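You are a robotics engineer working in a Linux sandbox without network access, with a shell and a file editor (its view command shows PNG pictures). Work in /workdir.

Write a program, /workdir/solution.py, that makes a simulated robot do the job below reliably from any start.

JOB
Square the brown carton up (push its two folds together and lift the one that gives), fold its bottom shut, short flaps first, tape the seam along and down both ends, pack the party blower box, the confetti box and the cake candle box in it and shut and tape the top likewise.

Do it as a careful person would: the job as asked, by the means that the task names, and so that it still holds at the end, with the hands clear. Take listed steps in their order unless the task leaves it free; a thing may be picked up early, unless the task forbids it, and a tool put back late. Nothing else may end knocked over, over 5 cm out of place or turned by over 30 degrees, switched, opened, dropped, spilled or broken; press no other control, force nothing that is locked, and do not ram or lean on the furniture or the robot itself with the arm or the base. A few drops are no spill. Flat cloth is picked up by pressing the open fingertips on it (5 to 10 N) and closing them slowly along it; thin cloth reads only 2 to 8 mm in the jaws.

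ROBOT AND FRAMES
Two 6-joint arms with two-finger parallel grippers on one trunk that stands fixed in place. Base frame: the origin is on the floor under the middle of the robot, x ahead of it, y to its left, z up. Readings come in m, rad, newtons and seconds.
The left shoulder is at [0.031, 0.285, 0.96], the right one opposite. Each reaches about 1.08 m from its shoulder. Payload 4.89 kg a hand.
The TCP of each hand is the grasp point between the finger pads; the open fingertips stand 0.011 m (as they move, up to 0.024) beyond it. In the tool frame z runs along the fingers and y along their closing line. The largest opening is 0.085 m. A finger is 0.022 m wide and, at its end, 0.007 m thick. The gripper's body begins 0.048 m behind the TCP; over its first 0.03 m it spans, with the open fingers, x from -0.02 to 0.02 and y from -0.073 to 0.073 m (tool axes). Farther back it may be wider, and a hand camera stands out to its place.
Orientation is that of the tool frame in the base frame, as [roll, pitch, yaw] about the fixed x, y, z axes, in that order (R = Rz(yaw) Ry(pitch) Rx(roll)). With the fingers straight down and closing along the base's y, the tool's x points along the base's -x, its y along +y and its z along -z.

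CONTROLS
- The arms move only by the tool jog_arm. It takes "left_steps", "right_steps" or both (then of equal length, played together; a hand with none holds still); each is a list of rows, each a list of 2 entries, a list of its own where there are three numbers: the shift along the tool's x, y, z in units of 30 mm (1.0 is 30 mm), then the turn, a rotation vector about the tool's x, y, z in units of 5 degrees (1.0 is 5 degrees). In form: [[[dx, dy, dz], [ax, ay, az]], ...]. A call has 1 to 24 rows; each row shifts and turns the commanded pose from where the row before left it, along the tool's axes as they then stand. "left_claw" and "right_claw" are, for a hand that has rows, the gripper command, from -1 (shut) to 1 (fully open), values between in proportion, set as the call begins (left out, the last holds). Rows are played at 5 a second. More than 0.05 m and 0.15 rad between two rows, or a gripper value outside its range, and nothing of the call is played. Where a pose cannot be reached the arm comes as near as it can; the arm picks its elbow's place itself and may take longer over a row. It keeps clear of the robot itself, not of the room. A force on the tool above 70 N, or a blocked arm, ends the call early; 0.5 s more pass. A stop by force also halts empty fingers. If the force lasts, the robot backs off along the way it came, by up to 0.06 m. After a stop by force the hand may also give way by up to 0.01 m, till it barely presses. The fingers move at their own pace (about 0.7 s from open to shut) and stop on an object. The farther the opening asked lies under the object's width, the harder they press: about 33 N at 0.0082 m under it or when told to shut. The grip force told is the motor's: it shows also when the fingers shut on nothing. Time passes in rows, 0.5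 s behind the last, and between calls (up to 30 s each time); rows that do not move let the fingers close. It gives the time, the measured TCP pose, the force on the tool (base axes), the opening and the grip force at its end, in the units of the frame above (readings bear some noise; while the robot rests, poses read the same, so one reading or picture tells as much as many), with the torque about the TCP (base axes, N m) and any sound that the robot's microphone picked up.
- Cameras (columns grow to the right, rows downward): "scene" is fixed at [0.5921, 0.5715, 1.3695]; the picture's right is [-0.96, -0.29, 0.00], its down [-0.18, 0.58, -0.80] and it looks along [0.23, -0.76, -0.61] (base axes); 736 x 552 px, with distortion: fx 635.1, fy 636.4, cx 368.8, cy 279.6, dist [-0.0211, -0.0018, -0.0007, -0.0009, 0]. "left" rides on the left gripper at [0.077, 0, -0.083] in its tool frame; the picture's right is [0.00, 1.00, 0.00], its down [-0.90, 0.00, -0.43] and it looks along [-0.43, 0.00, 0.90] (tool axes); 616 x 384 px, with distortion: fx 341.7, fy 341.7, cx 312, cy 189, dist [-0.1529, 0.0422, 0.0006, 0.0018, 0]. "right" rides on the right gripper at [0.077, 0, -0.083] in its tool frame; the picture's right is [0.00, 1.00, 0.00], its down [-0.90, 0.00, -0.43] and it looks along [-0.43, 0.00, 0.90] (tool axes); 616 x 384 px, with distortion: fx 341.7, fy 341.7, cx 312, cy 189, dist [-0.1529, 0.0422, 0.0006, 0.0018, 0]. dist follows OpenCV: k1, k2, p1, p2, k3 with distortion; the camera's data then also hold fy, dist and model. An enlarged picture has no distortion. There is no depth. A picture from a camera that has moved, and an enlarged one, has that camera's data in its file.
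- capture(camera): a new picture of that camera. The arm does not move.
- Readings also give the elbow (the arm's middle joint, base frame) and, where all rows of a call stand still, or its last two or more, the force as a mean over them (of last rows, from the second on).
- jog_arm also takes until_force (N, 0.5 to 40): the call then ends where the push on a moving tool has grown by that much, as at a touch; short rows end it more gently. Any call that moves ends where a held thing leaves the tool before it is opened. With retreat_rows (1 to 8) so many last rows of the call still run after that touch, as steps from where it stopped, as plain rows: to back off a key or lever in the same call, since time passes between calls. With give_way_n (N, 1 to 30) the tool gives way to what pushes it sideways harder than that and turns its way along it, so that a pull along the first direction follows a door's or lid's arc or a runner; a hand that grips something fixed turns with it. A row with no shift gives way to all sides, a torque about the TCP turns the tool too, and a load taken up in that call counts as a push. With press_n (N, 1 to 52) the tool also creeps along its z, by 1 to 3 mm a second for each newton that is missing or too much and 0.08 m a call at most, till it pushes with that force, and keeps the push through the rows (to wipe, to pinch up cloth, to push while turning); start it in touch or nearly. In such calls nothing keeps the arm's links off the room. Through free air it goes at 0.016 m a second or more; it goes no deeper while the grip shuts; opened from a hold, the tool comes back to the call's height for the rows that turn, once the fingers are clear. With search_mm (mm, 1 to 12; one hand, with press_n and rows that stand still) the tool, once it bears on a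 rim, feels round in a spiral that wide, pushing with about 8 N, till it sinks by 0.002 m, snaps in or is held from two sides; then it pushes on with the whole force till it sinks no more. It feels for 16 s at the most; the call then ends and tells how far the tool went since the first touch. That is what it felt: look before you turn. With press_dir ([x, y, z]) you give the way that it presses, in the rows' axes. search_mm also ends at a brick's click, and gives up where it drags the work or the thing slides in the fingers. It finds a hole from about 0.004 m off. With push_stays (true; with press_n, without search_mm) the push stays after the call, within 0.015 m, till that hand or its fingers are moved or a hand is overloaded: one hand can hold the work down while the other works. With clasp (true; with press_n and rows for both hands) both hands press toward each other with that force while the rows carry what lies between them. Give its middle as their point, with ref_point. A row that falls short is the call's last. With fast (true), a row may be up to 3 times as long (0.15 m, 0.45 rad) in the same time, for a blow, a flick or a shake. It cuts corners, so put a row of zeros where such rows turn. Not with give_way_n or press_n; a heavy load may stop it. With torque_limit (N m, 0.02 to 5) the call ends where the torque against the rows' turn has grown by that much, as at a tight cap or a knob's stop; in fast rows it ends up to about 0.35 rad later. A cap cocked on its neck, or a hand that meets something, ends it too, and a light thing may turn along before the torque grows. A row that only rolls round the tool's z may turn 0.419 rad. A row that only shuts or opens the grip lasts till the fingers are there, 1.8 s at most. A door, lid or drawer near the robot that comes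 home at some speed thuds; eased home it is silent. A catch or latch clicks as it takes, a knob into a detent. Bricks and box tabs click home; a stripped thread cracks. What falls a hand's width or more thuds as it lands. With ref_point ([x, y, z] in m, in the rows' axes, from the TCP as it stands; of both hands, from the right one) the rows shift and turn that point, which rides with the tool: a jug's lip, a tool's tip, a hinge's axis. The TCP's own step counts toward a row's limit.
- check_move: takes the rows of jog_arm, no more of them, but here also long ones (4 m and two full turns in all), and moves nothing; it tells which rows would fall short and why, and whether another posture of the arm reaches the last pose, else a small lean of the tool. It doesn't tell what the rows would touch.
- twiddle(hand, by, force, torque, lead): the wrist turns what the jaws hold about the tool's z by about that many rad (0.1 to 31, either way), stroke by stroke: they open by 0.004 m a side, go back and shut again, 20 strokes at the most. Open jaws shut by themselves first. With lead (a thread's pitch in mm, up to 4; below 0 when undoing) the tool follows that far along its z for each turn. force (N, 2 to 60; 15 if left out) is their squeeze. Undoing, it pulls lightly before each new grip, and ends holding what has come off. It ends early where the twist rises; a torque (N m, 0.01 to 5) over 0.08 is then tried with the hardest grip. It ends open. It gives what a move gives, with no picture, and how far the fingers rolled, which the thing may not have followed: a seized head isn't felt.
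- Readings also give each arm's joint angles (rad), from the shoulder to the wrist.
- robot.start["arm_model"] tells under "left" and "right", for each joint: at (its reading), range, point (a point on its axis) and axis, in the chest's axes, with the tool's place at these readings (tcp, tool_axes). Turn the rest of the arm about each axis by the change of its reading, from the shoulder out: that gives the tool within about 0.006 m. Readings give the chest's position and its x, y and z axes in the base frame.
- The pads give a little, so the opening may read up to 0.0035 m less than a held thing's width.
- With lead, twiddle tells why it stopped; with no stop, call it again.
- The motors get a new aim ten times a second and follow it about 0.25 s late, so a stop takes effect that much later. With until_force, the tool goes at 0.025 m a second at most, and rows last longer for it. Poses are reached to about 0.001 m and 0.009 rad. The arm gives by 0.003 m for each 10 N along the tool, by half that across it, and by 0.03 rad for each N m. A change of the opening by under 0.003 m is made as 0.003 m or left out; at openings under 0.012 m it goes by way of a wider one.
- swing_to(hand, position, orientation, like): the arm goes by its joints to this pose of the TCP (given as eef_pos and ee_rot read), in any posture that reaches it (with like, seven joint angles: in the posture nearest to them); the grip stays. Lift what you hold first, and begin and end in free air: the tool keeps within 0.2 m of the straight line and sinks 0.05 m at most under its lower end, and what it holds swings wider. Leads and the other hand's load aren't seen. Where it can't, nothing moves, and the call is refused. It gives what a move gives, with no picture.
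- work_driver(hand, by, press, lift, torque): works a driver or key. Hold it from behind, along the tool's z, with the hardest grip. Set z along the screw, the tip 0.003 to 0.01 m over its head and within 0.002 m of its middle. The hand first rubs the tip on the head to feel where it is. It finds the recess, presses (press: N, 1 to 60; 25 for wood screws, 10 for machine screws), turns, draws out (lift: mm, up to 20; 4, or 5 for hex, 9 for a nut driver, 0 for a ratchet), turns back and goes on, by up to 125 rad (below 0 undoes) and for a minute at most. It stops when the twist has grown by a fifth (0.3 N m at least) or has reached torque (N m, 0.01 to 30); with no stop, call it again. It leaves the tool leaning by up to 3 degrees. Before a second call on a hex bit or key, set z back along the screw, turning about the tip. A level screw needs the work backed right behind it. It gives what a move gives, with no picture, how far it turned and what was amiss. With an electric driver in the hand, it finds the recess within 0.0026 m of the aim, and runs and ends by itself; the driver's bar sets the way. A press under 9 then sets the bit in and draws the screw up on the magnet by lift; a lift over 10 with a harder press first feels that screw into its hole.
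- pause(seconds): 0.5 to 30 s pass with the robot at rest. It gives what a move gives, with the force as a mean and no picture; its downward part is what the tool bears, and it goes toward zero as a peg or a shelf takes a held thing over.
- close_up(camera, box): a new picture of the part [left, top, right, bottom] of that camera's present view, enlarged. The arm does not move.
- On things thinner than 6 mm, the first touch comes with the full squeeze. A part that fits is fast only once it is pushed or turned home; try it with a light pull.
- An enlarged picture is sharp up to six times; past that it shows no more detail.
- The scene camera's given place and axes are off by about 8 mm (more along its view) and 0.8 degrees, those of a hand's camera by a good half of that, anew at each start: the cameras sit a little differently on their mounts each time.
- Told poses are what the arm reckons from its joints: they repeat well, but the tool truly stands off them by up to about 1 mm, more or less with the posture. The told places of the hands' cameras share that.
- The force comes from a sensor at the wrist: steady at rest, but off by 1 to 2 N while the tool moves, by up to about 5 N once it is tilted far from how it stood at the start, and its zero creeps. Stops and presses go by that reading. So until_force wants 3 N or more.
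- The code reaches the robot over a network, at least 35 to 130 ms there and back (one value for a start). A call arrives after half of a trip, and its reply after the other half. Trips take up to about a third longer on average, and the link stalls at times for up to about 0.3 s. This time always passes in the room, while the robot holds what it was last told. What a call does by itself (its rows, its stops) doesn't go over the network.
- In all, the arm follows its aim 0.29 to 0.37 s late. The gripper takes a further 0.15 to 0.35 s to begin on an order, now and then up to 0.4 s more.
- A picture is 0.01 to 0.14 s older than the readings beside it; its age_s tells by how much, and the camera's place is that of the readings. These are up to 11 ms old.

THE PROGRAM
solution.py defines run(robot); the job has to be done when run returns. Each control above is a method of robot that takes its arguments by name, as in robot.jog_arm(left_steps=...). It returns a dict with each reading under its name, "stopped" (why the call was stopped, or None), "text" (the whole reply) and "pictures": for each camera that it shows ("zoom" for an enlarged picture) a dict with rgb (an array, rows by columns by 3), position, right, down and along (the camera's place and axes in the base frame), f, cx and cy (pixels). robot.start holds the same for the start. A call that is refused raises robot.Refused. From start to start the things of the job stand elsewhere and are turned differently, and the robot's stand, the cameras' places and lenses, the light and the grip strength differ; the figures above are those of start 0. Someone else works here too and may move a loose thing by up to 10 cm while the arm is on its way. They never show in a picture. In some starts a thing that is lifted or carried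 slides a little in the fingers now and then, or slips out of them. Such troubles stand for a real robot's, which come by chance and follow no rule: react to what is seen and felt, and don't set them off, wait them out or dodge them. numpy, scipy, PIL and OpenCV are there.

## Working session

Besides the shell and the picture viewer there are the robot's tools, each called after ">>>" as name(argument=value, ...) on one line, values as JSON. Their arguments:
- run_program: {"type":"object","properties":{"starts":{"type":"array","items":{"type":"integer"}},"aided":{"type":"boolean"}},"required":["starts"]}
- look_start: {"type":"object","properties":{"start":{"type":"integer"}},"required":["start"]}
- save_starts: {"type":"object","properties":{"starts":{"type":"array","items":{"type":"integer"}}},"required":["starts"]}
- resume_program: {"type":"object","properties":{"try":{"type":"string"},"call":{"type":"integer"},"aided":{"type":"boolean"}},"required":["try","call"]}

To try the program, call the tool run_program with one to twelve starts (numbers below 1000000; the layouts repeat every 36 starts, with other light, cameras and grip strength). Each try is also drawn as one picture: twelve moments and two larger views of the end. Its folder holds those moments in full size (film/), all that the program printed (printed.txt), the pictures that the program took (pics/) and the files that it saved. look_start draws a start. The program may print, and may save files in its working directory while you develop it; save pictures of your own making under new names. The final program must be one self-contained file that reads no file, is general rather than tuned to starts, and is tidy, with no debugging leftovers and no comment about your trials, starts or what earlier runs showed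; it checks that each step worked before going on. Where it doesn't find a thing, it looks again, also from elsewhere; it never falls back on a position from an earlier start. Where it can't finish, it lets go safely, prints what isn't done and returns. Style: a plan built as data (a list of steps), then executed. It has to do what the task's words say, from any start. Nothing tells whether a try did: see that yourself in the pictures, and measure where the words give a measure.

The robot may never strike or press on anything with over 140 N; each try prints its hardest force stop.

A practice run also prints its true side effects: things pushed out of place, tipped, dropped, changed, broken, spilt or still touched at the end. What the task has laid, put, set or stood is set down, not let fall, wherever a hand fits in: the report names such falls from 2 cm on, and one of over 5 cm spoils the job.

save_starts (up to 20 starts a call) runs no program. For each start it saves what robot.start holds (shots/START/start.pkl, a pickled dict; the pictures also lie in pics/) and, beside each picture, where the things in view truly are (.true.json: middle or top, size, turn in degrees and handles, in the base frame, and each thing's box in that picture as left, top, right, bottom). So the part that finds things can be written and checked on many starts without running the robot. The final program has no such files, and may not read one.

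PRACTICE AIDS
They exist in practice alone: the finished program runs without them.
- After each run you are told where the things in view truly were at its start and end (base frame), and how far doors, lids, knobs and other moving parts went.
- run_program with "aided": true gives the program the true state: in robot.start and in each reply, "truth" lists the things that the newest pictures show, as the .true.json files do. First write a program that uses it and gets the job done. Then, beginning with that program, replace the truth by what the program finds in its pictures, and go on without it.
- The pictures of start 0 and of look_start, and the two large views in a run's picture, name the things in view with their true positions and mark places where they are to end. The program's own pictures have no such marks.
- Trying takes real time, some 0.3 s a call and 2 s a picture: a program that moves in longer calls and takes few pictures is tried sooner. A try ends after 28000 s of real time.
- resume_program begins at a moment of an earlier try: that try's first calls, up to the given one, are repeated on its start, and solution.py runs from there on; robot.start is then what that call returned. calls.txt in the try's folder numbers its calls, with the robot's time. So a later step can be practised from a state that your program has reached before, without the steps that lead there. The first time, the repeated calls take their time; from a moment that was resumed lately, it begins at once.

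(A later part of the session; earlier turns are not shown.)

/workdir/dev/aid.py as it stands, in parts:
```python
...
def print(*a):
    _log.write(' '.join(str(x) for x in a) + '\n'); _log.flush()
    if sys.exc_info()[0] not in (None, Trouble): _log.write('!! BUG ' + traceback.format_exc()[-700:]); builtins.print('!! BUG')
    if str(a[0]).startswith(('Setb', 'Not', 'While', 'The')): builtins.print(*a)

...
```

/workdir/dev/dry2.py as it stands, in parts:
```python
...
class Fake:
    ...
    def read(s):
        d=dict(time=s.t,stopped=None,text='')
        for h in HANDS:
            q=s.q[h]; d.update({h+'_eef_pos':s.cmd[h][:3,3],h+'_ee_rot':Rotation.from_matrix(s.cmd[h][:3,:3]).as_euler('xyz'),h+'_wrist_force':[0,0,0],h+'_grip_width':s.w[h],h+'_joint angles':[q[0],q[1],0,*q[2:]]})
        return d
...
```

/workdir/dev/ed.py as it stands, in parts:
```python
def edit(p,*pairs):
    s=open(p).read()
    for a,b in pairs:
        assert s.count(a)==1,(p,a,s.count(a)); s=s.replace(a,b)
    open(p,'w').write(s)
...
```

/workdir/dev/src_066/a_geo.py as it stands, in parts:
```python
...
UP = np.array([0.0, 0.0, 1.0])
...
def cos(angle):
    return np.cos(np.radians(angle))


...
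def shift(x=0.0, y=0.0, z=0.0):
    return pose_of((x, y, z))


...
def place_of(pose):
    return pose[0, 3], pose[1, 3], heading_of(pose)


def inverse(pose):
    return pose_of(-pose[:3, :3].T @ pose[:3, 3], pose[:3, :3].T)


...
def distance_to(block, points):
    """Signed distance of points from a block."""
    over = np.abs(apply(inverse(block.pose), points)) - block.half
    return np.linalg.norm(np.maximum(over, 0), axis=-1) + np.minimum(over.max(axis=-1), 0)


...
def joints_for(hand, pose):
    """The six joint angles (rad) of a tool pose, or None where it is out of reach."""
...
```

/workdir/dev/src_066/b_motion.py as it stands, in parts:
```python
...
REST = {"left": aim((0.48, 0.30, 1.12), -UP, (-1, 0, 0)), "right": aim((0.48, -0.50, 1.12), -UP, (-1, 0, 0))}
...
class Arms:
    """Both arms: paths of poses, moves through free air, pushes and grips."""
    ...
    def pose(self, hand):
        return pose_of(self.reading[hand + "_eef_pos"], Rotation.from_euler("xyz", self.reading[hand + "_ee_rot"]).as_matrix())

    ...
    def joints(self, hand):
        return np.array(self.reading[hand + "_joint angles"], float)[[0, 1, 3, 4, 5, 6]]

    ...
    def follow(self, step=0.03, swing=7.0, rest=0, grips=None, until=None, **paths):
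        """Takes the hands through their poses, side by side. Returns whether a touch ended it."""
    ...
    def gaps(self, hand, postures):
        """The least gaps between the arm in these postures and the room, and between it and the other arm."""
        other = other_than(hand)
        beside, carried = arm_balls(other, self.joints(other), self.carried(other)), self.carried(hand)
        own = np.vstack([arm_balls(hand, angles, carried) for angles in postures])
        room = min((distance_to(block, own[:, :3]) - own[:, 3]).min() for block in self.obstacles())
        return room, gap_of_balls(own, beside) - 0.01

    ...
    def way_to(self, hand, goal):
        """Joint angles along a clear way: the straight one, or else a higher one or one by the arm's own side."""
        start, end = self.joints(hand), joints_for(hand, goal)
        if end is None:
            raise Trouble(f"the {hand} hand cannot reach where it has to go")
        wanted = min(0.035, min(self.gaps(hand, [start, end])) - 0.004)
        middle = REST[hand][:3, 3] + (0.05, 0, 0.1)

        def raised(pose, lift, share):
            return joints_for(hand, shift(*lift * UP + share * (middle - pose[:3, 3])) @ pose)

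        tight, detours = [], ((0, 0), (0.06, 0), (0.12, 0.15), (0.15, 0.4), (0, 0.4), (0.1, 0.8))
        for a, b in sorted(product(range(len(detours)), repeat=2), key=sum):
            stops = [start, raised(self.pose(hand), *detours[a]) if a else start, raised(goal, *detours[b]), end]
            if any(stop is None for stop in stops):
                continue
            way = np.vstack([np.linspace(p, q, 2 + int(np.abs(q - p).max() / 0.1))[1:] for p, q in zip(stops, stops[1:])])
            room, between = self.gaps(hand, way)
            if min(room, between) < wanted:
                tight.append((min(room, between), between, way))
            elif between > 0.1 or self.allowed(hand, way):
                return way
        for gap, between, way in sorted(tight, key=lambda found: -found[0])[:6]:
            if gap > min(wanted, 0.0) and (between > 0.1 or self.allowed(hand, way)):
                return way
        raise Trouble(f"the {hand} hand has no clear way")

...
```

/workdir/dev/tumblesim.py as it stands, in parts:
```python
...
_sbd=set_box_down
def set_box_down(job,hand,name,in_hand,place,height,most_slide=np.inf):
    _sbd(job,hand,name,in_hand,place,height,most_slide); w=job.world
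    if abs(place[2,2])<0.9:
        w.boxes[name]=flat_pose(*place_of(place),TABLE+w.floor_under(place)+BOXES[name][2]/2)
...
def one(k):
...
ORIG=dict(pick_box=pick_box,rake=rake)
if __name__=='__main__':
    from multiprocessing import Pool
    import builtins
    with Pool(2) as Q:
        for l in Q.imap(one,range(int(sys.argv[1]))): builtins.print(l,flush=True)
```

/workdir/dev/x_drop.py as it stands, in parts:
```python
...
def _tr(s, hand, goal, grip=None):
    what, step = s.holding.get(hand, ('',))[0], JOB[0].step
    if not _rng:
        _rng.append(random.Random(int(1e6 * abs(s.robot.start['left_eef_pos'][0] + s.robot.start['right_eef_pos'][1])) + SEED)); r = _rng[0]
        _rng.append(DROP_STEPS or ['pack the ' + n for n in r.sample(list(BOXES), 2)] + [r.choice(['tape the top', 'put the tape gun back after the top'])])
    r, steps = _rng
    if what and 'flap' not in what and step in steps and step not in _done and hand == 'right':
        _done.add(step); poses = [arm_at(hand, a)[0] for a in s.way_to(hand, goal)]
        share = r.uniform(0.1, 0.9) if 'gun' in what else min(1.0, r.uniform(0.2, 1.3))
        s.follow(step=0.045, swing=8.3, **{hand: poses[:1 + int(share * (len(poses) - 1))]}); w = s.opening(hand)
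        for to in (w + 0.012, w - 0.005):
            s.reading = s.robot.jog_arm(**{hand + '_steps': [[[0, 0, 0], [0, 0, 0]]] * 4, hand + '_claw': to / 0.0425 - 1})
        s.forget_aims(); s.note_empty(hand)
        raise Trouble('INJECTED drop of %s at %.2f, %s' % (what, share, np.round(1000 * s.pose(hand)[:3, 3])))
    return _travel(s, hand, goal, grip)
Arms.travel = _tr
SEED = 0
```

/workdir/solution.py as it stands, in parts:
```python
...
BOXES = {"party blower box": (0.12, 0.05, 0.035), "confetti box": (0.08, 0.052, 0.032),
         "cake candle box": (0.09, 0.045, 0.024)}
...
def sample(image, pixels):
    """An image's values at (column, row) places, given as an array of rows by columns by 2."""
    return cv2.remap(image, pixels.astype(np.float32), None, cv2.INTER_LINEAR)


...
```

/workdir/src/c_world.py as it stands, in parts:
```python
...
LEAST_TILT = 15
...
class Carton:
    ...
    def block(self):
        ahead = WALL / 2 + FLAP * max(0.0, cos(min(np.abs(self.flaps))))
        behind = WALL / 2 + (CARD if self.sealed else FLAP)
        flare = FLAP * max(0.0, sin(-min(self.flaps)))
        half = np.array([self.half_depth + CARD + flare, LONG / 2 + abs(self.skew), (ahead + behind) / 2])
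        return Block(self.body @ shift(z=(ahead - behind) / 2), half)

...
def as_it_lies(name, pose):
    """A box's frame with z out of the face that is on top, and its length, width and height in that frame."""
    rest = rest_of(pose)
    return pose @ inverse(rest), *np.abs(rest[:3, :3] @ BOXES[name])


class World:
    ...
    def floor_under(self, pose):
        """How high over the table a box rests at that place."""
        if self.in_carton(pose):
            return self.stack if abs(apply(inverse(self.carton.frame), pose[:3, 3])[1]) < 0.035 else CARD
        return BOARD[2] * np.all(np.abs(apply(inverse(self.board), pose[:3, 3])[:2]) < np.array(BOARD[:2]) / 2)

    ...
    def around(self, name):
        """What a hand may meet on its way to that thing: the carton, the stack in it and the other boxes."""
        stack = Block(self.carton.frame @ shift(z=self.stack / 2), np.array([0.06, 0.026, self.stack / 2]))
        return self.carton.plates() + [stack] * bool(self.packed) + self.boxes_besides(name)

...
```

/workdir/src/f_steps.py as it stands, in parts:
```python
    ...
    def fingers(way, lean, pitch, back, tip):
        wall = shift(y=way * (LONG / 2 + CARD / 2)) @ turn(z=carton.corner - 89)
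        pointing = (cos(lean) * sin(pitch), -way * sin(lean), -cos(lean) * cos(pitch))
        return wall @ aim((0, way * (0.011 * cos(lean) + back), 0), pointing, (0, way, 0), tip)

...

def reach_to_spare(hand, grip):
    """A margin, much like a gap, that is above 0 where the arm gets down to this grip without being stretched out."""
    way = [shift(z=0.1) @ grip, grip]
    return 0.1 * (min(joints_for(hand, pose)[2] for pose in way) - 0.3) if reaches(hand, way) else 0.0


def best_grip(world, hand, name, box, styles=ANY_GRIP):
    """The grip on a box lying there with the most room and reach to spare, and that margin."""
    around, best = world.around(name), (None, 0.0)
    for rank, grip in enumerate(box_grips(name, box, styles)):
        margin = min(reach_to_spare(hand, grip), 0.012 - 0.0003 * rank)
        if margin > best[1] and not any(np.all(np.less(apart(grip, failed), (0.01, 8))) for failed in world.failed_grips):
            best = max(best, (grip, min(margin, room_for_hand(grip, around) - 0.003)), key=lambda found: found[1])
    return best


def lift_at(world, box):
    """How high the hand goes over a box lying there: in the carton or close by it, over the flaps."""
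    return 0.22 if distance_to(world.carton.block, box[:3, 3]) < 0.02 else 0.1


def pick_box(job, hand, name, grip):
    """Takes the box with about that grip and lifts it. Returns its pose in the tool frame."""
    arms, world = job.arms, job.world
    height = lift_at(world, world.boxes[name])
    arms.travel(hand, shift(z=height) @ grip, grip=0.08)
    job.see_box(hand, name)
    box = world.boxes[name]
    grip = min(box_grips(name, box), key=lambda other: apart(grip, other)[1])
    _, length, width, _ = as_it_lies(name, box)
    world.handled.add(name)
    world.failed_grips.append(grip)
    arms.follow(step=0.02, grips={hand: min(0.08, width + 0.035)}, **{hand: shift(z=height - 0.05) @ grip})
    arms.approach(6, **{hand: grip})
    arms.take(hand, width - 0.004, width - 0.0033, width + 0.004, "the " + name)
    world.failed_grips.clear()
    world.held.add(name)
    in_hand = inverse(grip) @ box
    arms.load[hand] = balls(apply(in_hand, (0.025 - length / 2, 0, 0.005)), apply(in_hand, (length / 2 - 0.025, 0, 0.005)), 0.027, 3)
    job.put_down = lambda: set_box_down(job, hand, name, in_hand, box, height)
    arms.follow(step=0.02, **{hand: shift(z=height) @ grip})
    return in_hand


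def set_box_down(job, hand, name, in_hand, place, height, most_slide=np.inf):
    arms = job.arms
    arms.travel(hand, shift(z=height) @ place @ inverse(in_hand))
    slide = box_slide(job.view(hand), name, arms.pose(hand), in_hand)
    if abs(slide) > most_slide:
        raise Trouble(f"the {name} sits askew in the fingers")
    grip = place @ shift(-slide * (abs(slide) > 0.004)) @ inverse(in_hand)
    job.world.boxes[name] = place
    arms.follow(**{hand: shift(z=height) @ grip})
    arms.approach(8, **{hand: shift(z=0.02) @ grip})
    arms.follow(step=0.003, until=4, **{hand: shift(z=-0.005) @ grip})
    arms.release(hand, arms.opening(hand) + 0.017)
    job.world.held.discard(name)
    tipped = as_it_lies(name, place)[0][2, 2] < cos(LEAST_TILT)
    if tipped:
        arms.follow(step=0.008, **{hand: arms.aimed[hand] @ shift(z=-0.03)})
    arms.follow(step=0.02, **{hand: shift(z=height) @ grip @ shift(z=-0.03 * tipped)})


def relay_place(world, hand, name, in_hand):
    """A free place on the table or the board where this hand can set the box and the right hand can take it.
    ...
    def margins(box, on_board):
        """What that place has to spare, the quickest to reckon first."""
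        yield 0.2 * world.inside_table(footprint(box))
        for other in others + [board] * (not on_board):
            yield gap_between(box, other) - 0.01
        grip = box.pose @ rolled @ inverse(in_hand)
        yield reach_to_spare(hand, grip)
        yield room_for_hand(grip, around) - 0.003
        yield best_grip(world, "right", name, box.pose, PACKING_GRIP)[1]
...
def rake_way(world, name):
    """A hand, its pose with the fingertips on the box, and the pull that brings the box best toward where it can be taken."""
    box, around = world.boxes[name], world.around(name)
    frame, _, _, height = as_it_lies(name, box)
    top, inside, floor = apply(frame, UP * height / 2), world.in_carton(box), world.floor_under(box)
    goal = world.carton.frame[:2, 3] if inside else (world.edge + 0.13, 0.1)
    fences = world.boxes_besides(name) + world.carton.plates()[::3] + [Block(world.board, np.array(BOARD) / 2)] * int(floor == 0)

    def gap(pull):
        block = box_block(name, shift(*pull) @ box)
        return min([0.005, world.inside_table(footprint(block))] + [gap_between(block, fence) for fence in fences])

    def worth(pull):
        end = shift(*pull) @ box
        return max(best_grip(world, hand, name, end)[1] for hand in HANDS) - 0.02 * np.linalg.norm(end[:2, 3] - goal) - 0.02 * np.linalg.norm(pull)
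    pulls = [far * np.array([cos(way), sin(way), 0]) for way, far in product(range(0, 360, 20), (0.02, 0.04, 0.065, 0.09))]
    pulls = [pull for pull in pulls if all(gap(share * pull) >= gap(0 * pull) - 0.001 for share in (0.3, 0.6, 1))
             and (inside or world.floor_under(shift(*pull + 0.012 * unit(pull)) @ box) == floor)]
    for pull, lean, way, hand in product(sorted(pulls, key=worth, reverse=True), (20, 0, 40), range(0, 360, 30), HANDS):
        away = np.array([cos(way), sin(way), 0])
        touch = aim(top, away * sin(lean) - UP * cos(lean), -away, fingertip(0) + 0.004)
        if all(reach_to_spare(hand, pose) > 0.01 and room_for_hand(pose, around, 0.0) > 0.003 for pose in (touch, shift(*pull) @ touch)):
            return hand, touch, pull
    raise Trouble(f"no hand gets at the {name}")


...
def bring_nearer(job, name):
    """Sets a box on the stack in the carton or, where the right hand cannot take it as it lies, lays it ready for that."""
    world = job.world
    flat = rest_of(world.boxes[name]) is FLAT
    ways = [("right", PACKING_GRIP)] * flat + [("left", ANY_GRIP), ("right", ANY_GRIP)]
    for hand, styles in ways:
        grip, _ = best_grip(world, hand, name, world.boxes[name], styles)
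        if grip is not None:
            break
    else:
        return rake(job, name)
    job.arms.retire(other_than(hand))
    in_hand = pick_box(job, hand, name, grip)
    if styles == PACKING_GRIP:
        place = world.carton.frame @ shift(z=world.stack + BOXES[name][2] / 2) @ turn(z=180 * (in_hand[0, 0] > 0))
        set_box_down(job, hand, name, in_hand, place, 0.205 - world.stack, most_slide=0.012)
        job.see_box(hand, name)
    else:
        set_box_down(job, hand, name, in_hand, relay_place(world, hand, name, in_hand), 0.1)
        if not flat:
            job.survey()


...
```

```bash
cd /workdir && export OMP_NUM_THREADS=1 OPENBLAS_NUM_THREADS=1 && cat > /tmp/e2.py <<'EOF'
exec(open('/workdir/dev/ed.py').read())
F='/workdir/src/f_steps.py'
edit(F,('''def lift_at(world, box):
    """How high the hand goes over a box lying there: in the carton or close by it, over the flaps."""
    return 0.22 if distance_to(world.carton.block, box[:3, 3]) < 0.02 else 0.1


''',''),
('''def reach_to_spare(hand, grip):
    """A margin, much like a gap, that is above 0 where the arm gets down to this grip without being stretched out."""
    way = [shift(z=0.1) @ grip, grip]
''','''def lift_at(world, box):
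    """How high a box is lifted from there: in the carton or close by it, over the flaps."""
    return 0.205 - world.floor_under(box) if distance_to(world.carton.block, box[:3, 3]) < 0.02 else 0.1


def reach_to_spare(hand, grip, height):
    """A margin, much like a gap, that is above 0 where the arm gets down to this grip without being stretched out."""
    way = [shift(z=height) @ grip, grip]
'''),
('''    around, best = world.around(name), (None, 0.0)
''','''    around, height, best = world.around(name), lift_at(world, box), (None, 0.0)
'''),
('min(reach_to_spare(hand, grip), 0.012','min(reach_to_spare(hand, grip, height), 0.012'),
('set_box_down(job, hand, name, in_hand, box, height)','set_box_down(job, hand, name, in_hand, box)'),
('''def set_box_down(job, hand, name, in_hand, place, height, most_slide=np.inf):
    arms = job.arms
''','''def drawn_out(grip, name, place):
    """Where the open hand goes first: from under a box that is set on an edge it draws back along the fingers."""
    return grip @ shift(z=-0.03 * (as_it_lies(name, place)[0][2, 2] < cos(LEAST_TILT)))


def set_box_down(job, hand, name, in_hand, place, most_slide=np.inf):
    arms, height = job.arms, lift_at(job.world, place)
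'''),
('''    tipped = as_it_lies(name, place)[0][2, 2] < cos(LEAST_TILT)
    if tipped:
        arms.follow(step=0.008, **{hand: arms.aimed[hand] @ shift(z=-0.03)})
    arms.follow(step=0.02, **{hand: shift(z=height) @ grip @ shift(z=-0.03 * tipped)})
''','''    arms.follow(step=0.015, **{hand: [drawn_out(arms.aimed[hand], name, place), shift(z=height) @ drawn_out(grip, name, place)]})
'''),
('''        grip = box.pose @ rolled @ inverse(in_hand)
        yield reach_to_spare(hand, grip)
''','''        grip, height = box.pose @ rolled @ inverse(in_hand), lift_at(world, box.pose)
        yield reach_to_spare(hand, grip, height)
        yield reach_to_spare(hand, drawn_out(grip, name, box.pose @ rolled), height)
'''),
('reach_to_spare(hand, pose) > 0.01','reach_to_spare(hand, pose, lift_at(world, box)) > 0.01'),
('place, 0.205 - world.stack, most_slide','place, most_slide'),
('relay_place(world, hand, name, in_hand), 0.1)','relay_place(world, hand, name, in_hand))'))
edit('/workdir/dev/tumblesim.py',('in_hand,place,height,most_slide=np.inf','in_hand,place,most_slide=np.inf'),('in_hand,place,height,most_slide);','in_hand,place,most_slide);'))
EOF
python3 /tmp/e2.py; (time timeout 560 python3 dev/tumblesim.py 160) 2>&1 | cut -c1-200 | grep -v " ok $" | tail -90; python3 dev/packsim.py 3 | grep -E "NO|STUCK|k"
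```

```text
  5 party out side [166.  64.  25.]: r pl pr ok pack: relb 0.281
  8 party in  side [ -9. -44.  28.]: r pr pr ok pack: lelb 0.231
 19 cake  out side [176.  73.  22.]: pr pr ok pack: relb 0.345
 20 cake  in  flat [-24.  75.  15.]: r NO no hand gets at the cake candle box 
 23 confe out flat [161. 132.  16.]: pl pr ok pack: relb 0.343
 29 cake  out side [194. 234.  22.]: pl pr ok pack: relb 0.322
 35 cake  in  flat [ 5. 55. 15.]: r r r r r r r r r NO the cake candle box does not come to lie in the carton 
 46 cake  in  flat [ 22. -80.  15.]: r r r r r r r r r NO the cake candle box does not come to lie in the carton 
 50 party in  flat [ -0. -44.  21.]: pl pr ok pack: lelb 0.311
 52 party in  end  [33.  8. 64.]: pl pr ok pack: lelb 0.314
 54 cake  in  side [-14.  58.  26.]: r r r r r r r r r NO the cake candle box does not come to lie in the carton 
 65 confe out side [241. 218.  37.]: pl pr ok pack: lelb 0.309, relb 0.309
 66 cake  in  flat [-20. -68.  15.]: r r r r r r r r r NO the cake candle box does not come to lie in the carton pack: lelb 0.335
 75 confe in  end  [20. 61. 43.]: r pl pr ok pack: relb 0.231
 84 party in  side [-20.   8.  29.]: r pr NO the right hand has no clear way 
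 87 confe in  side [25. 10. 66.]: pr pr ok pack: relb 0.299
 93 cake  out side [176. -23.  22.]: pr pr ok pack: relb 0.309
 97 party out flat [152. -54.  17.]: r pr ok pack: lelb 0.306
102 cake  out end  [324. 124.  56.]: pl pr ok pack: relb 0.322
106 party in  side [-12.   3.  29.]: pr pr ok pack: relb 0.222
112 cake  out end  [100.  46.  45.]: r NO no hand gets at the cake candle box 
118 confe out flat [185.  90.  16.]: pr NO the right hand has no clear way pack: relb 0.304
126 party in  flat [-25.  -2.  22.]: r r r r r r r r r NO the party blower box does not come to lie in the carton 
131 party in  side [14. 27. 29.]: pl pr ok pack: lelb 0.269
138 party in  flat [-10. -23.  22.]: pl pr ok pack: relb 0.275
145 confe out flat [199. 138.  16.]: pr ok pack: relb 0.326
156 party out flat [182.  33.  17.]: pr pr ok pack: relb 0.317

real	1m52.111s
user	3m40.930s
sys	0m0.494s
15 l70 R kl90(0s) l70 R R || l70 R kl90(0s) l70 R * l70 R
29 R kl90(0s) R R || R kl90(0s) R * R | R * kl90(0s) R R
```

```bash
cd /workdir && export OMP_NUM_THREADS=1 OPENBLAS_NUM_THREADS=1 && cat > /tmp/t1.py <<'EOF'
import sys
src=open('/workdir/dev/tumblesim.py').read(); exec(src[:src.index("if __name__=='__main__':\n    from multiprocessing import Pool\n    import builtins\n    with Pool(2) as Q")])
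_w=Arms.way_to
def way_to(s,hand,goal):
    try: return _w(s,hand,goal)
    except Trouble:
        import traceback; print([f.name for f in traceback.extract_stack()][-5:]); print('start',s.pose(hand).round(2),s.joints(hand).round(2),'\ngoal',goal.round(2),joints_for(hand,goal).round(2),s.gaps(hand,[s.joints(hand)]),s.gaps(hand,[joints_for(hand,goal)])); raise
Arms.way_to=way_to
for k in (118,84): print(one(k))
_r=rake_way
def rake_way(w,n):
    r=_r(w,n); print(r[0],np.round(1000*r[2]),np.round(place_of(inverse(w.carton.frame)@w.boxes[n]),3)); return r
print(one(126))
EOF
python3 /tmp/t1.py
```

```text
['bring_nearer', 'set_box_down', 'set_box_down', 'travel', 'way_to']
start [[-0.74 -0.6  -0.29  0.75]
 [-0.56  0.8  -0.22 -0.  ]
 [ 0.36  0.   -0.93  0.87]
 [ 0.    0.    0.    1.  ]] [ 0.4   1.21  0.3   1.15  1.66 -0.23] 
goal [[-0.63 -0.74 -0.24  0.69]
 [-0.69  0.67 -0.27 -0.2 ]
 [ 0.36  0.   -0.93  0.98]
 [ 0.    0.    0.    1.  ]] [ 0.21  0.64  1.1   1.44  1.78 -0.6 ] (np.float64(0.019844447269807493), np.float64(0.2759226723003865)) (np.float64(0.01849999999999993), np.float64(0.37221358015813305))
118 confe out flat [185.  90.  16.]: pr NO the right hand has no clear way pack: relb 0.304
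['bring_nearer', 'set_box_down', 'set_box_down', 'travel', 'way_to']
start [[ 0.87 -0.45 -0.19  0.69]
 [-0.44 -0.89  0.09 -0.19]
 [-0.21  0.   -0.98  1.  ]
 [ 0.    0.    0.    1.  ]] [ 0.1   0.51  1.26  1.59  1.46 -2.58] 
goal [[ 0.15 -0.71  0.69  0.6 ]
 [-0.98  0.    0.21 -0.03]
 [-0.15 -0.71 -0.69  0.89]
 [ 0.    0.    0.    1.  ]] [ 0.47  0.55  2.05  3.4   1.7  -1.24] (np.float64(0.022500000000000155), np.float64(0.4286245608195704)) (np.float64(0.00896804164477764), np.float64(0.26582819255684653))
 84 party in  side [-20.   8.  29.]: r pr NO the right hand has no clear way 
right [10. 17.  0.] [-2.5000e-02 -2.0000e-03 -8.4054e+01]
right [10. 17.  0.] [-2.5000e-02 -2.0000e-03 -8.4054e+01]
right [15. 13.  0.] [-5.0000e-03  2.0000e-03 -8.4054e+01]
right [15. 13.  0.] [-5.0000e-03  2.0000e-03 -8.4054e+01]
right [-15. -13.   0.] [ 1.4000e-02 -1.0000e-03 -8.4054e+01]
right [-15. -13.   0.] [ 1.4000e-02 -1.0000e-03 -8.4054e+01]
right [15. 13.  0.] [-5.0000e-03  2.0000e-03 -8.4054e+01]
right [15. 13.  0.] [-5.0000e-03  2.0000e-03 -8.4054e+01]
right [-15. -13.   0.] [ 1.4000e-02 -1.0000e-03 -8.4054e+01]
right [-15. -13.   0.] [ 1.4000e-02 -1.0000e-03 -8.4054e+01]
right [15. 13.  0.] [-5.0000e-03  2.0000e-03 -8.4054e+01]
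right [15. 13.  0.] [-5.0000e-03  2.0000e-03 -8.4054e+01]
right [-15. -13.   0.] [ 1.4000e-02 -1.0000e-03 -8.4054e+01]
right [-15. -13.   0.] [ 1.4000e-02 -1.0000e-03 -8.4054e+01]
right [15. 13.  0.] [-5.0000e-03  2.0000e-03 -8.4054e+01]
right [15. 13.  0.] [-5.0000e-03  2.0000e-03 -8.4054e+01]
right [-15. -13.   0.] [ 1.4000e-02 -1.0000e-03 -8.4054e+01]
right [-15. -13.   0.] [ 1.4000e-02 -1.0000e-03 -8.4054e+01]
126 party in  flat [-25.  -2.  22.]: r r r r r r r r r NO the party blower box does not come to lie in the carton 
```

```bash
cd /workdir && export OMP_NUM_THREADS=1 OPENBLAS_NUM_THREADS=1 && python3 - <<'EOF'
exec(open('/workdir/dev/ed.py').read())
edit('/workdir/src/b_motion.py',('''        def raised(pose, lift, share):
            return joints_for(hand, shift(*lift * UP + share * (middle - pose[:3, 3])) @ pose)
''','''        def raised(pose, lift, share, nearer=0.0):
            return joints_for(hand, shift(*(-nearer, 0, lift) + share * (middle - pose[:3, 3])) @ pose)
'''),('(0, 0.4), (0.1, 0.8))','(0, 0.4), (0.1, 0.8), (0.12, 0, 0.08))'))
EOF
python3 /tmp/t1.py | grep -E "^ ?[0-9]+ [a-z]" ; python3 dev/build.py aid dev/x_verbose.py dev/x_drop.py; cat dev/brief.sh; cat dev/x_verbose.py
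```

```text
118 confe out flat [185.  90.  16.]: pr NO the right hand has no clear way pack: relb 0.304
 84 party in  side [-20.   8.  29.]: r pr pr ok 
126 party in  flat [-25.  -2.  22.]: r r r r r r r r r NO the party blower box does not come to lie in the carton 
2081 lines
# brief.sh RUN: setbacks and oddities of each try of a run
for d in /workdir/runs/$1_*; do echo "== ${d##*/} $(tail -1 $d/log.txt | cut -c1-60) $(grep '^#' $d/log.txt | tail -1 | grep -o 't=.*')"; grep -E "^(Setb|While|!! BUG|   gaps|   !! call|  !! truth)" $d/log.txt | cut -c1-170; done

_play = Arms.play
WATCH = False
def _p(s, paths, options):
    try: return _play(s, paths, options)
    finally:
        r = s.reading; who = [f.name + ':%d' % f.lineno for f in traceback.extract_stack() if f.name not in ('_p', 'follow', 'g')][-2:]
        extra = ''
        if WATCH and 'right' in s.holding and 'gun' in s.holding['right'][0] and JOB[0].gauge is not None and 'right' in paths:
            v = JOB[0].view('right'); ih, miss = _slid(v, s.pose('right'), inverse(GUN_GRIP), JOB[0].gauge); d = inverse(GUN_HOLD) @ GUN_GRIP @ ih @ GUN_HOLD
            extra = 'gun %s %.1f m%.1f' % (1000 * d[[0, 2], 3], turn_between(np.eye(4), d)[1], 1000 * miss)
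        F = JOB[0].world.carton.frame[:3, :3] if JOB[0].world.carton else np.eye(3)
        print('    ~', s.robot.calls, who[-1], *[x for h in paths for x in (h[0], s.force(h) @ F, np.round(np.array(r[h + '_torque']) @ s.pose(h)[:3, :3] * 10, 0), '%.4f' % s.opening(h))], (r['stopped'] or '')[:36], extra)
Arms.play = _p
_slid = slid_gun.__closure__[1].cell_contents if callable(slid_gun.__closure__[1].cell_contents) and slid_gun.__closure__[1].cell_contents.__name__ == 'slid_gun' else slid_gun.__closure__[0].cell_contents
JOB = []
_init = Job.__init__
def _i(s, robot): _init(s, robot); JOB.append(s)
Job.__init__ = _i
def only(n):
    """stop after n steps of the plan from the resumed one"""
    k = [p.name for p in PLAN].index(RESUME_STEP); del PLAN[k + n:]
```

```bash
cd /workdir && export OMP_NUM_THREADS=1 OPENBLAS_NUM_THREADS=1 && cat > /tmp/t2.py <<'EOF'
import sys
src=open('/workdir/dev/tumblesim.py').read(); exec(src[:src.index("if __name__=='__main__':\n    from multiprocessing import Pool\n    import builtins\n    with Pool(2) as Q")])
_w=Arms.way_to
def way_to(s,hand,goal):
    try: return _w(s,hand,goal)
    except Trouble:
        start=s.joints(hand); middle = REST[hand][:3, 3] + (0.05, 0, 0.1)
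        for d in ((0.06,0,0),(0.12,0.15,0),(0.15,0.4,0),(0.12,0,0.08),(0.12,0,0.04)):
            p=s.pose(hand); q=joints_for(hand, shift(*(-d[2], 0, d[0]) + d[1] * (middle - p[:3, 3])) @ p)
            print(d, None if q is None else [round(float(s.gaps(hand,[x])[0]),3) for x in np.linspace(start,q,8)])
        print(np.round(place_of(s.robot.job.world.carton.frame),2), s.robot.job.world.carton.block.half)
        raise
Arms.way_to=way_to
print(one(118))
EOF
python3 /tmp/t2.py
```

```text
(0.06, 0, 0) None
(0.12, 0.15, 0) [0.02, 0.011, 0.002, -0.003, 0.015, 0.038, 0.062, 0.085]
(0.15, 0.4, 0) [0.02, -0.001, 0.005, 0.049, 0.091, 0.095, 0.095, 0.095]
(0.12, 0, 0.08) [0.02, 0.015, 0.008, 0.002, 0.0, 0.011, 0.027, 0.044]
(0.12, 0, 0.04) [0.02, 0.017, 0.014, 0.011, 0.008, 0.013, 0.024, 0.037]
[ 0.7  -0.2  47.97] [0.1238722  0.11283511 0.09025   ]
118 confe out flat [185.  90.  16.]: pr NO the right hand has no clear way pack: relb 0.304
```

```bash
cd /workdir && export OMP_NUM_THREADS=1 OPENBLAS_NUM_THREADS=1 && sed -i 's/(0.12, 0, 0.08))/(0.12, 0, 0.04))/' src/b_motion.py && python3 /tmp/t1.py | grep -E "^ ?[0-9]+ [a-z]"; python3 - <<'EOF'
exec(open('/workdir/dev/ed.py').read())
edit('/workdir/dev/x_drop.py',("['pack the ' + n for n in r.sample(list(BOXES), 2)] + [r.choice(['tape the top', 'put the tape gun back after the top'])]","['pack the ' + n for n in r.sample(list(BOXES), 2)]"),("SEED = 0","SEED = 7"))
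EOF
python3 dev/build.py aid dev/x_verbose.py dev/x_drop.py; rm -rf dev/src_067; cp -r src dev/src_067; python3 -c "
import importlib.util,os
os.chdir('/tmp')
s=importlib.util.spec_from_file_location('s','/workdir/solution.py'); m=importlib.util.module_from_spec(s); s.loader.exec_module(m); print('loads')"
```

```text
118 confe out flat [185.  90.  16.]: pr ok pack: relb 0.284
 84 party in  side [-20.   8.  29.]: r pr pr ok 
126 party in  flat [-25.  -2.  22.]: r r r r r r r r r NO the party blower box does not come to lie in the carton 
2081 lines
loads
```

>>> run_program(starts=[1080,1081,1082,1083,1084,1085,1086,1087,1088,1089,1090,1091], aided=true)

```text
start 1080: the program ran to its end; ended at 2928 s after 1297 calls; force stops 0; side effects: parcel confetti was dropped, not set down; picture: runs/067_start1080/film.png
truly, at the start (base frame, m): brown carton middle [0.791, -0.22, 0.742], turned -100.0 degrees; party blower box middle [0.815, 0.094, 0.768], turned -176.0 degrees; brown carton inside top [0.747, -0.212, 0.818], turned -100.0 degrees; confetti box middle [0.825, 0.0, 0.767], turned -172.0 degrees; cake candle box middle [0.805, 0.189, 0.763], turned -176.0 degrees; brown carton back bottom flap middle [0.677, -0.351, 0.751], turned to 0.0 degrees (shut 90.0, open 0.0); brown carton front bottom flap middle [0.704, -0.204, 0.742], turned to 0.0 degrees (shut 90.0, open 0.0); brown carton left bottom flap middle [0.714, -0.17, 0.748], turned to 0.0 degrees (shut 90.0, open 0.0); order board middle [0.815, 0.094, 0.745], turned -174.0 degrees; brown carton back wall middle [0.764, -0.367, 0.751], turned to 178.0 degrees (shut 90.0, open 0.0); brown carton left wall middle [0.797, -0.185, 0.748], turned to 2.0 degrees (shut 90.0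, open 0.0)
truly, at the end (base frame, m): brown carton middle [0.962, -0.324, 0.792], turned -28.0 degrees; party blower box middle [0.94, -0.394, 0.761], turned 64.0 degrees; confetti box middle [0.88, -0.387, 0.781], turned 164.0 degrees; cake candle box middle [0.805, 0.189, 0.763], turned -176.0 degrees
truly, parts that move: brown carton back bottom flap turns from 90 (shut) to 0 (open) degrees: 0 at the start, -9.6 to 90.4 on the way, 90 at the end; brown carton front bottom flap turns from 90 (shut) to 0 (open) degrees: 0 at the start, -0.8 to 90.3 on the way, 90 at the end; brown carton left bottom flap turns from 90 (shut) to 0 (open) degrees: 0 at the start, 0 to 161 on the way, 89.7 at the end; brown carton back wall turns from 90 (shut) to 0 (open) degrees: 178 at the start, 45.1 to 178 on the way, 92.6 at the end; brown carton left wall turns from 90 (shut) to 0 (open) degrees: 2 at the start, 2 to 134.9 on the way, 87.4 at the end; brown carton left top flap turns from 90 (shut) to 0 (open) degrees: 0 at the start, -2.6 to 0 on the way, -1.4 at the end; brown carton front top flap turns from 90 (shut) to 0 (open) degrees: 0 at the start, -63.8 to 2.2 on the way, -31.1 at the end; brown carton back top flap turns from 90 (shut) to 0 (open) degrees: 0 at the start, -64.7 to 3 on the way, -31.3 at the end
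Setback while trying to check the bottom's tape: no tape shows on stretch 4 of the seam.
Setback while trying to pack the party blower box: a hand has met something on its way in.
Setback while trying to pack the party blower box: the party blower box has slipped out of the fingers.
Setback while trying to pack the confetti box: INJECTED drop of the confetti box at 0.59, [ 778. -125. 1002.].
Setback while trying to pack the confetti box: the confetti box was not between the fingers, which read 0.048 m.
Setback while trying to pack the confetti box: the confetti box was not between the fingers, which read 0.048 m.
Setback while trying to pack the confetti box: a push met nothing.
Setback while trying to pack the confetti box: it is not to be seen how the confetti box lies.
Setback while trying to pack the confetti box: it is not to be seen how the confetti box lies.
Setback while trying to pack the confetti box: it is not to be seen how the confetti box lies.
Setback while trying to pack the confetti box: it is not to be seen how the confetti box lies.
Setback while trying to pack the confetti box: it is not to be seen how the confetti box lies.
Not done: pack the confetti box; pack the cake candle box; fold the top's short flaps; fold the top's long flaps; tape the top; put the tape gun back after the top; check the top's tape; take the hands away.

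start 1081: the program ran to its end; ended at 497 s after 208 calls; force stops 0; side effects: parcel gun is still touched; picture: runs/067_start1081/film.png
truly, at the start (base frame, m): brown carton middle [0.749, -0.073, 0.742], turned -108.0 degrees; party blower box middle [0.797, 0.234, 0.768], turned -23.0 degrees; brown carton inside top [0.706, -0.06, 0.818], turned -108.0 degrees; confetti box middle [0.831, 0.323, 0.767], turned -19.0 degrees; cake candle box middle [0.762, 0.146, 0.763], turned -23.0 degrees; brown carton back bottom flap middle [0.619, -0.189, 0.751], turned to 0.0 degrees (shut 90.0, open 0.0); brown carton right bottom flap middle [0.612, -0.224, 0.744], turned to -0.0 degrees (shut 90.0, open 0.0); brown carton back wall middle [0.703, -0.216, 0.751], turned to 178.0 degrees (shut 90.0, open 0.0); brown carton right wall middle [0.693, -0.25, 0.744], turned to 2.0 degrees (shut 90.0, open 0.0); brown carton front bottom flap middle [0.664, -0.046, 0.742], turned to 0.0 degrees (shut 90.0, open 0.0); brown carton left bottom flap middle [0.679, -0.014, 0.748], turned to 0.0 degrees (shut 90.0, open 0.0); brown carton left wall middle [0.76, -0.04, 0.748], turned to 2.0 degrees (shut 90.0, open 0.0); brown carton back top flap middle [0.788, -0.243, 0.751], turned to 0.0 degrees (shut 90.0, open 0.0); brown carton right top flap middle [0.774, -0.275, 0.744], turned to -0.0 degrees (shut 90.0, open 0.0); brown carton front top flap middle [0.834, -0.1, 0.742], turned to 0.0 degrees (shut 90.0, open 0.0); brown carton left top flap middle [0.841, -0.065, 0.748], turned to 0.0 degrees (shut 90.0, open 0.0)
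truly, at the end (base frame, m): brown carton middle [0.644, -0.278, 0.866], turned -37.0 degrees; party blower box middle [0.797, 0.234, 0.768], turned -23.0 degrees; brown carton inside top [0.69, -0.217, 0.911], turned -37.0 degrees; confetti box middle [0.831, 0.323, 0.767], turned -19.0 degrees; cake candle box middle [0.762, 0.146, 0.763], turned -23.0 degrees; red tape gun middle [0.789, -0.525, 0.872], turned -9.0 degrees; brown carton right wall middle [0.782, -0.286, 0.866], turned to 87.5 degrees (shut 90.0, open 0.0); brown carton right bottom flap middle [0.752, -0.262, 0.911], turned to 92.8 degrees (shut 90.0, open 0.0); brown carton right top flap middle [0.781, -0.286, 0.782], turned to 0.7 degrees (shut 90.0, open 0.0); brown carton front top flap middle [0.644, -0.277, 0.778], turned to 0.9 degrees (shut 90.0, open 0.0); brown carton front bottom flap middle [0.667, -0.247, 0.917], turned to 90.3 degrees (shut 90.0, open 0.0); brown carton back bottom flap middle [0.718, -0.19, 0.917], turned to 90.3 degrees (shut 90.0, open 0.0); brown carton left bottom flap middle [0.633, -0.175, 0.913], turned to 90.0 degrees (shut 90.0, open 0.0); brown carton back wall middle [0.741, -0.159, 0.866], turned to 92.5 degrees (shut 90.0, open 0.0); brown carton left wall middle [0.603, -0.151, 0.866], turned to 87.5 degrees (shut 90.0, open 0.0); brown carton left top flap middle [0.603, -0.151, 0.782], turned to -0.9 degrees (shut 90.0, open 0.0)
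truly, parts that move: brown carton back bottom flap turns from 90 (shut) to 0 (open) degrees: 0 at the start, -9.8 to 90.4 on the way, 90.3 at the end; brown carton right bottom flap turns from 90 (shut) to 0 (open) degrees: -0 at the start, -0 to 171.9 on the way, 92.8 at the end; brown carton back wall turns from 90 (shut) to 0 (open) degrees: 178 at the start, 45 to 178 on the way, 92.5 at the end; brown carton right wall turns from 90 (shut) to 0 (open) degrees: 2 at the start, 2 to 135 on the way, 87.5 at the end; brown carton front bottom flap turns from 90 (shut) to 0 (open) degrees: 0 at the start, -0.7 to 90.3 on the way, 90.3 at the end; brown carton left bottom flap turns from 90 (shut) to 0 (open) degrees: 0 at the start, 0 to 159.6 on the way, 90 at the end; brown carton left wall turns from 90 (shut) to 0 (open) degrees: 2 at the start, 2 to 135 on the way, 87.5 at the end; brown carton back top flap turns from 90 (shut) to 0 (open) degrees: 0 at the start, 0 to 3.5 on the way, 1.2 at the end
Setback while trying to put the tape gun back after the bottom: the tape gun has slipped out of the fingers.
Setback while trying to put the tape gun back after the bottom: a move ended early: stopped in row 7 (right hand): the arm was blocked (forearm on something outside); the commanded pose is now the measured one.
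While letting go: a move ended early: stopped in row 9 (right hand): the arm was blocked (forearm on something outside); the commanded pose is now the measured one.
While letting go: a move ended early: stopped in row 9 (right hand): the arm was blocked (forearm on something outside); the commanded pose is now the measured one.
While letting go: a move ended early: stopped in row 9 (right hand): the arm was blocked (forearm on something outside); the commanded pose is now the measured one.
Not done: put the tape gun back after the bottom; check the bottom's tape; tip the carton on its side; stand it on its bottom; spread the long flaps; pack the party blower box; pack the confetti box; pack the cake candle box; fold the top's short flaps; fold the top's long flaps; tape the top; put the tape gun back after the top; check the top's tape; take the hands away.

start 1082: the program ran to its end; ended at 1730 s after 760 calls; force stops 0; side effects: parcel candles was dropped, not set down; parcel confetti was dropped, not set down; confetti box was let fall 15 cm into its place; cake candle box was let fall 15 cm into its place; picture: runs/067_start1082/film.png
truly, at the start (base frame, m): brown carton middle [0.828, -0.171, 0.742], turned -101.0 degrees; party blower box middle [0.821, 0.138, 0.768], turned -178.0 degrees; brown carton inside top [0.785, -0.163, 0.818], turned -101.0 degrees; confetti box middle [0.826, 0.044, 0.767], turned -174.0 degrees; cake candle box middle [0.815, 0.233, 0.763], turned -178.0 degrees; brown carton back bottom flap middle [0.713, -0.302, 0.751], turned to 0.0 degrees (shut 90.0, open 0.0); brown carton right bottom flap middle [0.711, -0.338, 0.744], turned to -0.0 degrees (shut 90.0, open 0.0); brown carton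 back wall middle [0.801, -0.319, 0.751], turned to 178.0 degrees (shut 90.0, open 0.0); brown carton front bottom flap middle [0.741, -0.155, 0.742], turned to 0.0 degrees (shut 90.0, open 0.0); brown carton left bottom flap middle [0.751, -0.121, 0.748], turned to 0.0 degrees (shut 90.0, open 0.0); brown carton back top flap middle [0.888, -0.335, 0.751], turned to 0.0 degrees (shut 90.0, open 0.0); brown carton left wall middle [0.835, -0.137, 0.748], turned to 2.0 degrees (shut 90.0, open 0.0); brown carton front top flap middle [0.916, -0.188, 0.742], turned to 0.0 degrees (shut 90.0, open 0.0); brown carton left top flap middle [0.918, -0.153, 0.748], turned to 0.0 degrees (shut 90.0, open 0.0); order board middle [0.821, 0.138, 0.745], turned -177.0 degrees
truly, at the end (base frame, m): brown carton middle [0.78, -0.14, 0.792], turned -40.0 degrees; party blower box middle [0.735, -0.2, 0.761], turned 46.0 degrees; confetti box middle [0.735, -0.194, 0.795], turned 44.0 degrees; cake candle box middle [0.759, -0.239, 0.77], turned 47.0 degrees; brown carton back top flap middle [0.67, -0.275, 0.876], turned to -31.5 degrees (shut 90.0, open 0.0)
truly, parts that move: brown carton back bottom flap turns from 90 (shut) to 0 (open) degrees: 0 at the start, -9.5 to 90.4 on the way, 90.2 at the end; brown carton right bottom flap turns from 90 (shut) to 0 (open) degrees: -0 at the start, -0 to 172 on the way, 89.9 at the end; brown carton back wall turns from 90 (shut) to 0 (open) degrees: 178 at the start, 45 to 178 on the way, 91.7 at the end; brown carton front bottom flap turns from 90 (shut) to 0 (open) degrees: 0 at the start, -1.5 to 90.4 on the way, 90.2 at the end; brown carton left bottom flap turns from 90 (shut) to 0 (open) degrees: 0 at the start, 0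 to 159.2 on the way, 89.9 at the end; brown carton back top flap turns from 90 (shut) to 0 (open) degrees: 0 at the start, -65.8 to 2.4 on the way, -31.5 at the end; brown carton left wall turns from 90 (shut) to 0 (open) degrees: 2 at the start, 2 to 135 on the way, 88.3 at the end; brown carton front top flap turns from 90 (shut) to 0 (open) degrees: 0 at the start, -62.8 to 2.2 on the way, -30.6 at the end
Setback while trying to pack the confetti box: INJECTED drop of the confetti box at 1.00, [ 747. -185.  980.].
Setback while trying to pack the cake candle box: a hand has met something on its way in.
Setback while trying to pack the cake candle box: INJECTED drop of the cake candle box at 1.00, [ 728. -207.  974.].
Setback while trying to pack the cake candle box: a push met nothing.
Setback while trying to pack the cake candle box: a push met nothing.
Setback while trying to pack the cake candle box: a push met nothing.
Setback while trying to pack the cake candle box: a push met nothing.
Setback while trying to pack the cake candle box: a push met nothing.
Setback while trying to pack the cake candle box: a push met nothing.
Setback while trying to pack the cake candle box: a push met nothing.
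Not done: pack the cake candle box; fold the top's short flaps; fold the top's long flaps; tape the top; put the tape gun back after the top; check the top's tape; take the hands away.

start 1083: the program ran to its end; ended at 1236 s after 516 calls; force stops 0; side effects: parcel confetti was dropped, not set down; confetti box was let fall 14 cm into its place; picture: runs/067_start1083/film.png
truly, at the start (base frame, m): brown carton middle [0.723, -0.207, 0.742], turned -70.0 degrees; party blower box middle [0.859, 0.122, 0.768], turned 166.0 degrees; brown carton inside top [0.681, -0.222, 0.818], turned -70.0 degrees; confetti box middle [0.838, 0.03, 0.767], turned 170.0 degrees; cake candle box middle [0.88, 0.215, 0.763], turned 166.0 degrees; brown carton back bottom flap middle [0.689, -0.378, 0.751], turned to 0.0 degrees (shut 90.0, open 0.0); brown carton right bottom flap middle [0.704, -0.41, 0.744], turned to -0.0 degrees (shut 90.0, open 0.0); brown carton back wall middle [0.773, -0.349, 0.751], turned to 178.0 degrees (shut 90.0, open 0.0); brown carton front bottom flap middle [0.639, -0.237, 0.742], turned to 0.0 degrees (shut 90.0, open 0.0); brown carton left bottom flap middle [0.631, -0.203, 0.748], turned to 0.0 degrees (shut 90.0, open 0.0); brown carton right wall middle [0.784, -0.382, 0.744], turned to 2.0 degrees (shut 90.0, open 0.0); brown carton left wall middle [0.711, -0.174, 0.748], turned to 2.0 degrees (shut 90.0, open 0.0); brown carton back top flap middle [0.856, -0.319, 0.751], turned to 0.0 degrees (shut 90.0, open 0.0); brown carton right top flap middle [0.864, -0.353, 0.744], turned to -0.0 degrees (shut 90.0, open 0.0); brown carton front top flap middle [0.806, -0.178, 0.742], turned to 0.0 degrees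 (shut 90.0, open 0.0); brown carton left top flap middle [0.791, -0.146, 0.748], turned to 0.0 degrees (shut 90.0, open 0.0)
truly, at the end (base frame, m): brown carton middle [0.751, -0.14, 0.792], turned -39.0 degrees; brown carton back top flap middle [0.68, -0.231, 0.843], turned to 90.3 degrees (shut 90.0, open 0.0); brown carton back wall middle [0.656, -0.261, 0.792], turned to 91.1 degrees (shut 90.0, open 0.0)
truly, parts that move: brown carton back bottom flap turns from 90 (shut) to 0 (open) degrees: 0 at the start, -9.5 to 90.5 on the way, 90 at the end; brown carton right bottom flap turns from 90 (shut) to 0 (open) degrees: -0 at the start, -0 to 172 on the way, 89.7 at the end; brown carton back wall turns from 90 (shut) to 0 (open) degrees: 178 at the start, 45 to 178 on the way, 91.1 at the end; brown carton front bottom flap turns from 90 (shut) to 0 (open) degrees: 0 at the start, -1.5 to 90.4 on the way, 90 at the end; brown carton left bottom flap turns from 90 (shut) to 0 (open) degrees: 0 at the start, 0 to 159.6 on the way, 89.7 at the end; brown carton right wall turns from 90 (shut) to 0 (open) degrees: 2 at the start, 2 to 135 on the way, 88.9 at the end; brown carton left wall turns from 90 (shut) to 0 (open) degrees: 2 at the start, 2 to 135 on the way, 88.9 at the end; brown carton back top flap turns from 90 (shut) to 0 (open) degrees: 0 at the start, -65.7 to 90.4 on the way, 90.3 at the end
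Setback while trying to pack the party blower box: INJECTED drop of the party blower box at 0.29, [725.  -2. 972.].
Setback while trying to pack the confetti box: INJECTED drop of the confetti box at 1.00, [ 713. -188.  980.].
The carton is packed and taped.

start 1084: the program ran to its end; ended at 1719 s after 721 calls; force stops 0; side effects: parcel blowers was dropped, not set down; party blower box was let fall 17 cm into its place; picture: runs/067_start1084/film.png
truly, at the start (base frame, m): brown carton middle [0.72, -0.092, 0.742], turned -95.0 degrees; party blower box middle [0.798, 0.199, 0.768], turned -10.0 degrees; brown carton inside top [0.675, -0.088, 0.818], turned -95.0 degrees; confetti box middle [0.811, 0.293, 0.767], turned -6.0 degrees; cake candle box middle [0.784, 0.104, 0.763], turned -10.0 degrees; brown carton back bottom flap middle [0.619, -0.234, 0.751], turned to 0.0 degrees (shut 90.0, open 0.0); brown carton front bottom flap middle [0.631, -0.084, 0.742], turned to 0.0 degrees (shut 90.0, open 0.0); brown carton right bottom flap middle [0.62, -0.269, 0.744], turned to -0.0 degrees (shut 90.0, open 0.0); brown carton left bottom flap middle [0.638, -0.05, 0.748], turned to 0.0 degrees (shut 90.0, open 0.0); brown carton back wall middle [0.708, -0.241, 0.751], turned to 178.0 degrees (shut 90.0, open 0.0); brown carton right wall middle [0.705, -0.276, 0.744], turned to 2.0 degrees (shut 90.0, open 0.0); brown carton left wall middle [0.723, -0.057, 0.748], turned to 2.0 degrees (shut 90.0, open 0.0); order board middle [0.798, 0.199, 0.745], turned -8.0 degrees; brown carton back top flap middle [0.796, -0.248, 0.751], turned to 0.0 degrees (shut 90.0, open 0.0); brown carton front top flap middle [0.808, -0.099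, 0.742], turned to 0.0 degrees (shut 90.0, open 0.0); brown carton right top flap middle [0.789, -0.283, 0.744], turned to -0.0 degrees (shut 90.0, open 0.0)
truly, at the end (base frame, m): brown carton middle [0.998, -0.052, 0.792], turned -86.0 degrees; party blower box middle [0.892, -0.1, 0.765], turned 76.0 degrees; brown carton inside top [0.921, -0.057, 0.748], turned -86.0 degrees; confetti box middle [0.811, 0.293, 0.767], turned -6.0 degrees; cake candle box middle [0.784, 0.105, 0.763], turned -10.0 degrees
truly, parts that move: brown carton back bottom flap turns from 90 (shut) to 0 (open) degrees: 0 at the start, -9.3 to 90.4 on the way, 90 at the end; brown carton front bottom flap turns from 90 (shut) to 0 (open) degrees: 0 at the start, -0.9 to 90.4 on the way, 90 at the end; brown carton right bottom flap turns from 90 (shut) to 0 (open) degrees: -0 at the start, -0 to 171.9 on the way, 89.7 at the end; brown carton left bottom flap turns from 90 (shut) to 0 (open) degrees: 0 at the start, 0 to 160.4 on the way, 89.7 at the end; brown carton back wall turns from 90 (shut) to 0 (open) degrees: 178 at the start, 45 to 178 on the way, 92 at the end; brown carton right wall turns from 90 (shut) to 0 (open) degrees: 2 at the start, 2 to 135 on the way, 88 at the end; brown carton left wall turns from 90 (shut) to 0 (open) degrees: 2 at the start, 2 to 135 on the way, 88 at the end; brown carton back top flap turns from 90 (shut) to 0 (open) degrees: 0 at the start, -65.3 to 3.9 on the way, -31.9 at the end
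Setback while trying to pack the party blower box: a hand has met something on its way in.
Setback while trying to pack the party blower box: INJECTED drop of the party blower box at 0.49, [ 793. -112. 1004.].
Setback while trying to pack the party blower box: no hand gets at the party blower box.
Setback while trying to pack the party blower box: no hand gets at the party blower box.
Setback while trying to pack the party blower box: no hand gets at the party blower box.
Setback while trying to pack the party blower box: no hand gets at the party blower box.
Setback while trying to pack the party blower box: no hand gets at the party blower box.
Setback while trying to pack the party blower box: no hand gets at the party blower box.
Setback while trying to pack the party blower box: no hand gets at the party blower box.
Not done: pack the party blower box; pack the confetti box; pack the cake candle box; fold the top's short flaps; fold the top's long flaps; tape the top; put the tape gun back after the top; check the top's tape; take the hands away.

start 1085: the program ran to its end; ended at 1828 s after 802 calls; force stops 1, the hardest at 75 N; side effects: parcel candles on the floor; parcel blowers on the floor; picture: runs/067_start1085/film.png
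truly, at the start (base frame, m): brown carton middle [0.82, -0.094, 0.742], turned -97.0 degrees; party blower box middle [0.887, 0.203, 0.768], turned 140.0 degrees; brown carton inside top [0.776, -0.089, 0.818], turned -97.0 degrees; confetti box middle [0.828, 0.129, 0.767], turned 144.0 degrees; cake candle box middle [0.947, 0.277, 0.763], turned 140.0 degrees; brown carton back bottom flap middle [0.714, -0.232, 0.751], turned to 0.0 degrees (shut 90.0, open 0.0); brown carton right bottom flap middle [0.713, -0.268, 0.744], turned to -0.0 degrees (shut 90.0, open 0.0); brown carton back wall middle [0.802, -0.243, 0.751], turned to 178.0 degrees (shut 90.0, open 0.0); brown carton right wall middle [0.798, -0.278, 0.744], turned to 2.0 degrees (shut 90.0, open 0.0); brown carton front bottom flap middle [0.732, -0.084, 0.742], turned to 0.0 degrees (shut 90.0, open 0.0); brown carton left bottom flap middle [0.74, -0.049, 0.748], turned to 0.0 degrees (shut 90.0, open 0.0); brown carton back top flap middle [0.89, -0.254, 0.751], turned to 0.0 degrees (shut 90.0, open 0.0); brown carton right top flap middle [0.882, -0.288, 0.744], turned to -0.0 degrees (shut 90.0, open 0.0); brown carton left wall middle [0.824, -0.059, 0.748], turned to 2.0 degrees (shut 90.0, open 0.0); brown carton front top flap middle [0.908, -0.105, 0.742], turned to 0.0 degrees (shut 90.0, open 0.0); brown carton left top flap middle [0.909, -0.07, 0.748], turned to 0.0 degrees (shut 90.0, open 0.0)
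truly, at the end (base frame, m): brown carton middle [0.512, 0.017, 0.114], turned 124.0 degrees; party blower box middle [0.562, -0.025, 0.021], turned -58.0 degrees; cake candle box middle [0.364, -0.1, 0.012], turned -68.0 degrees
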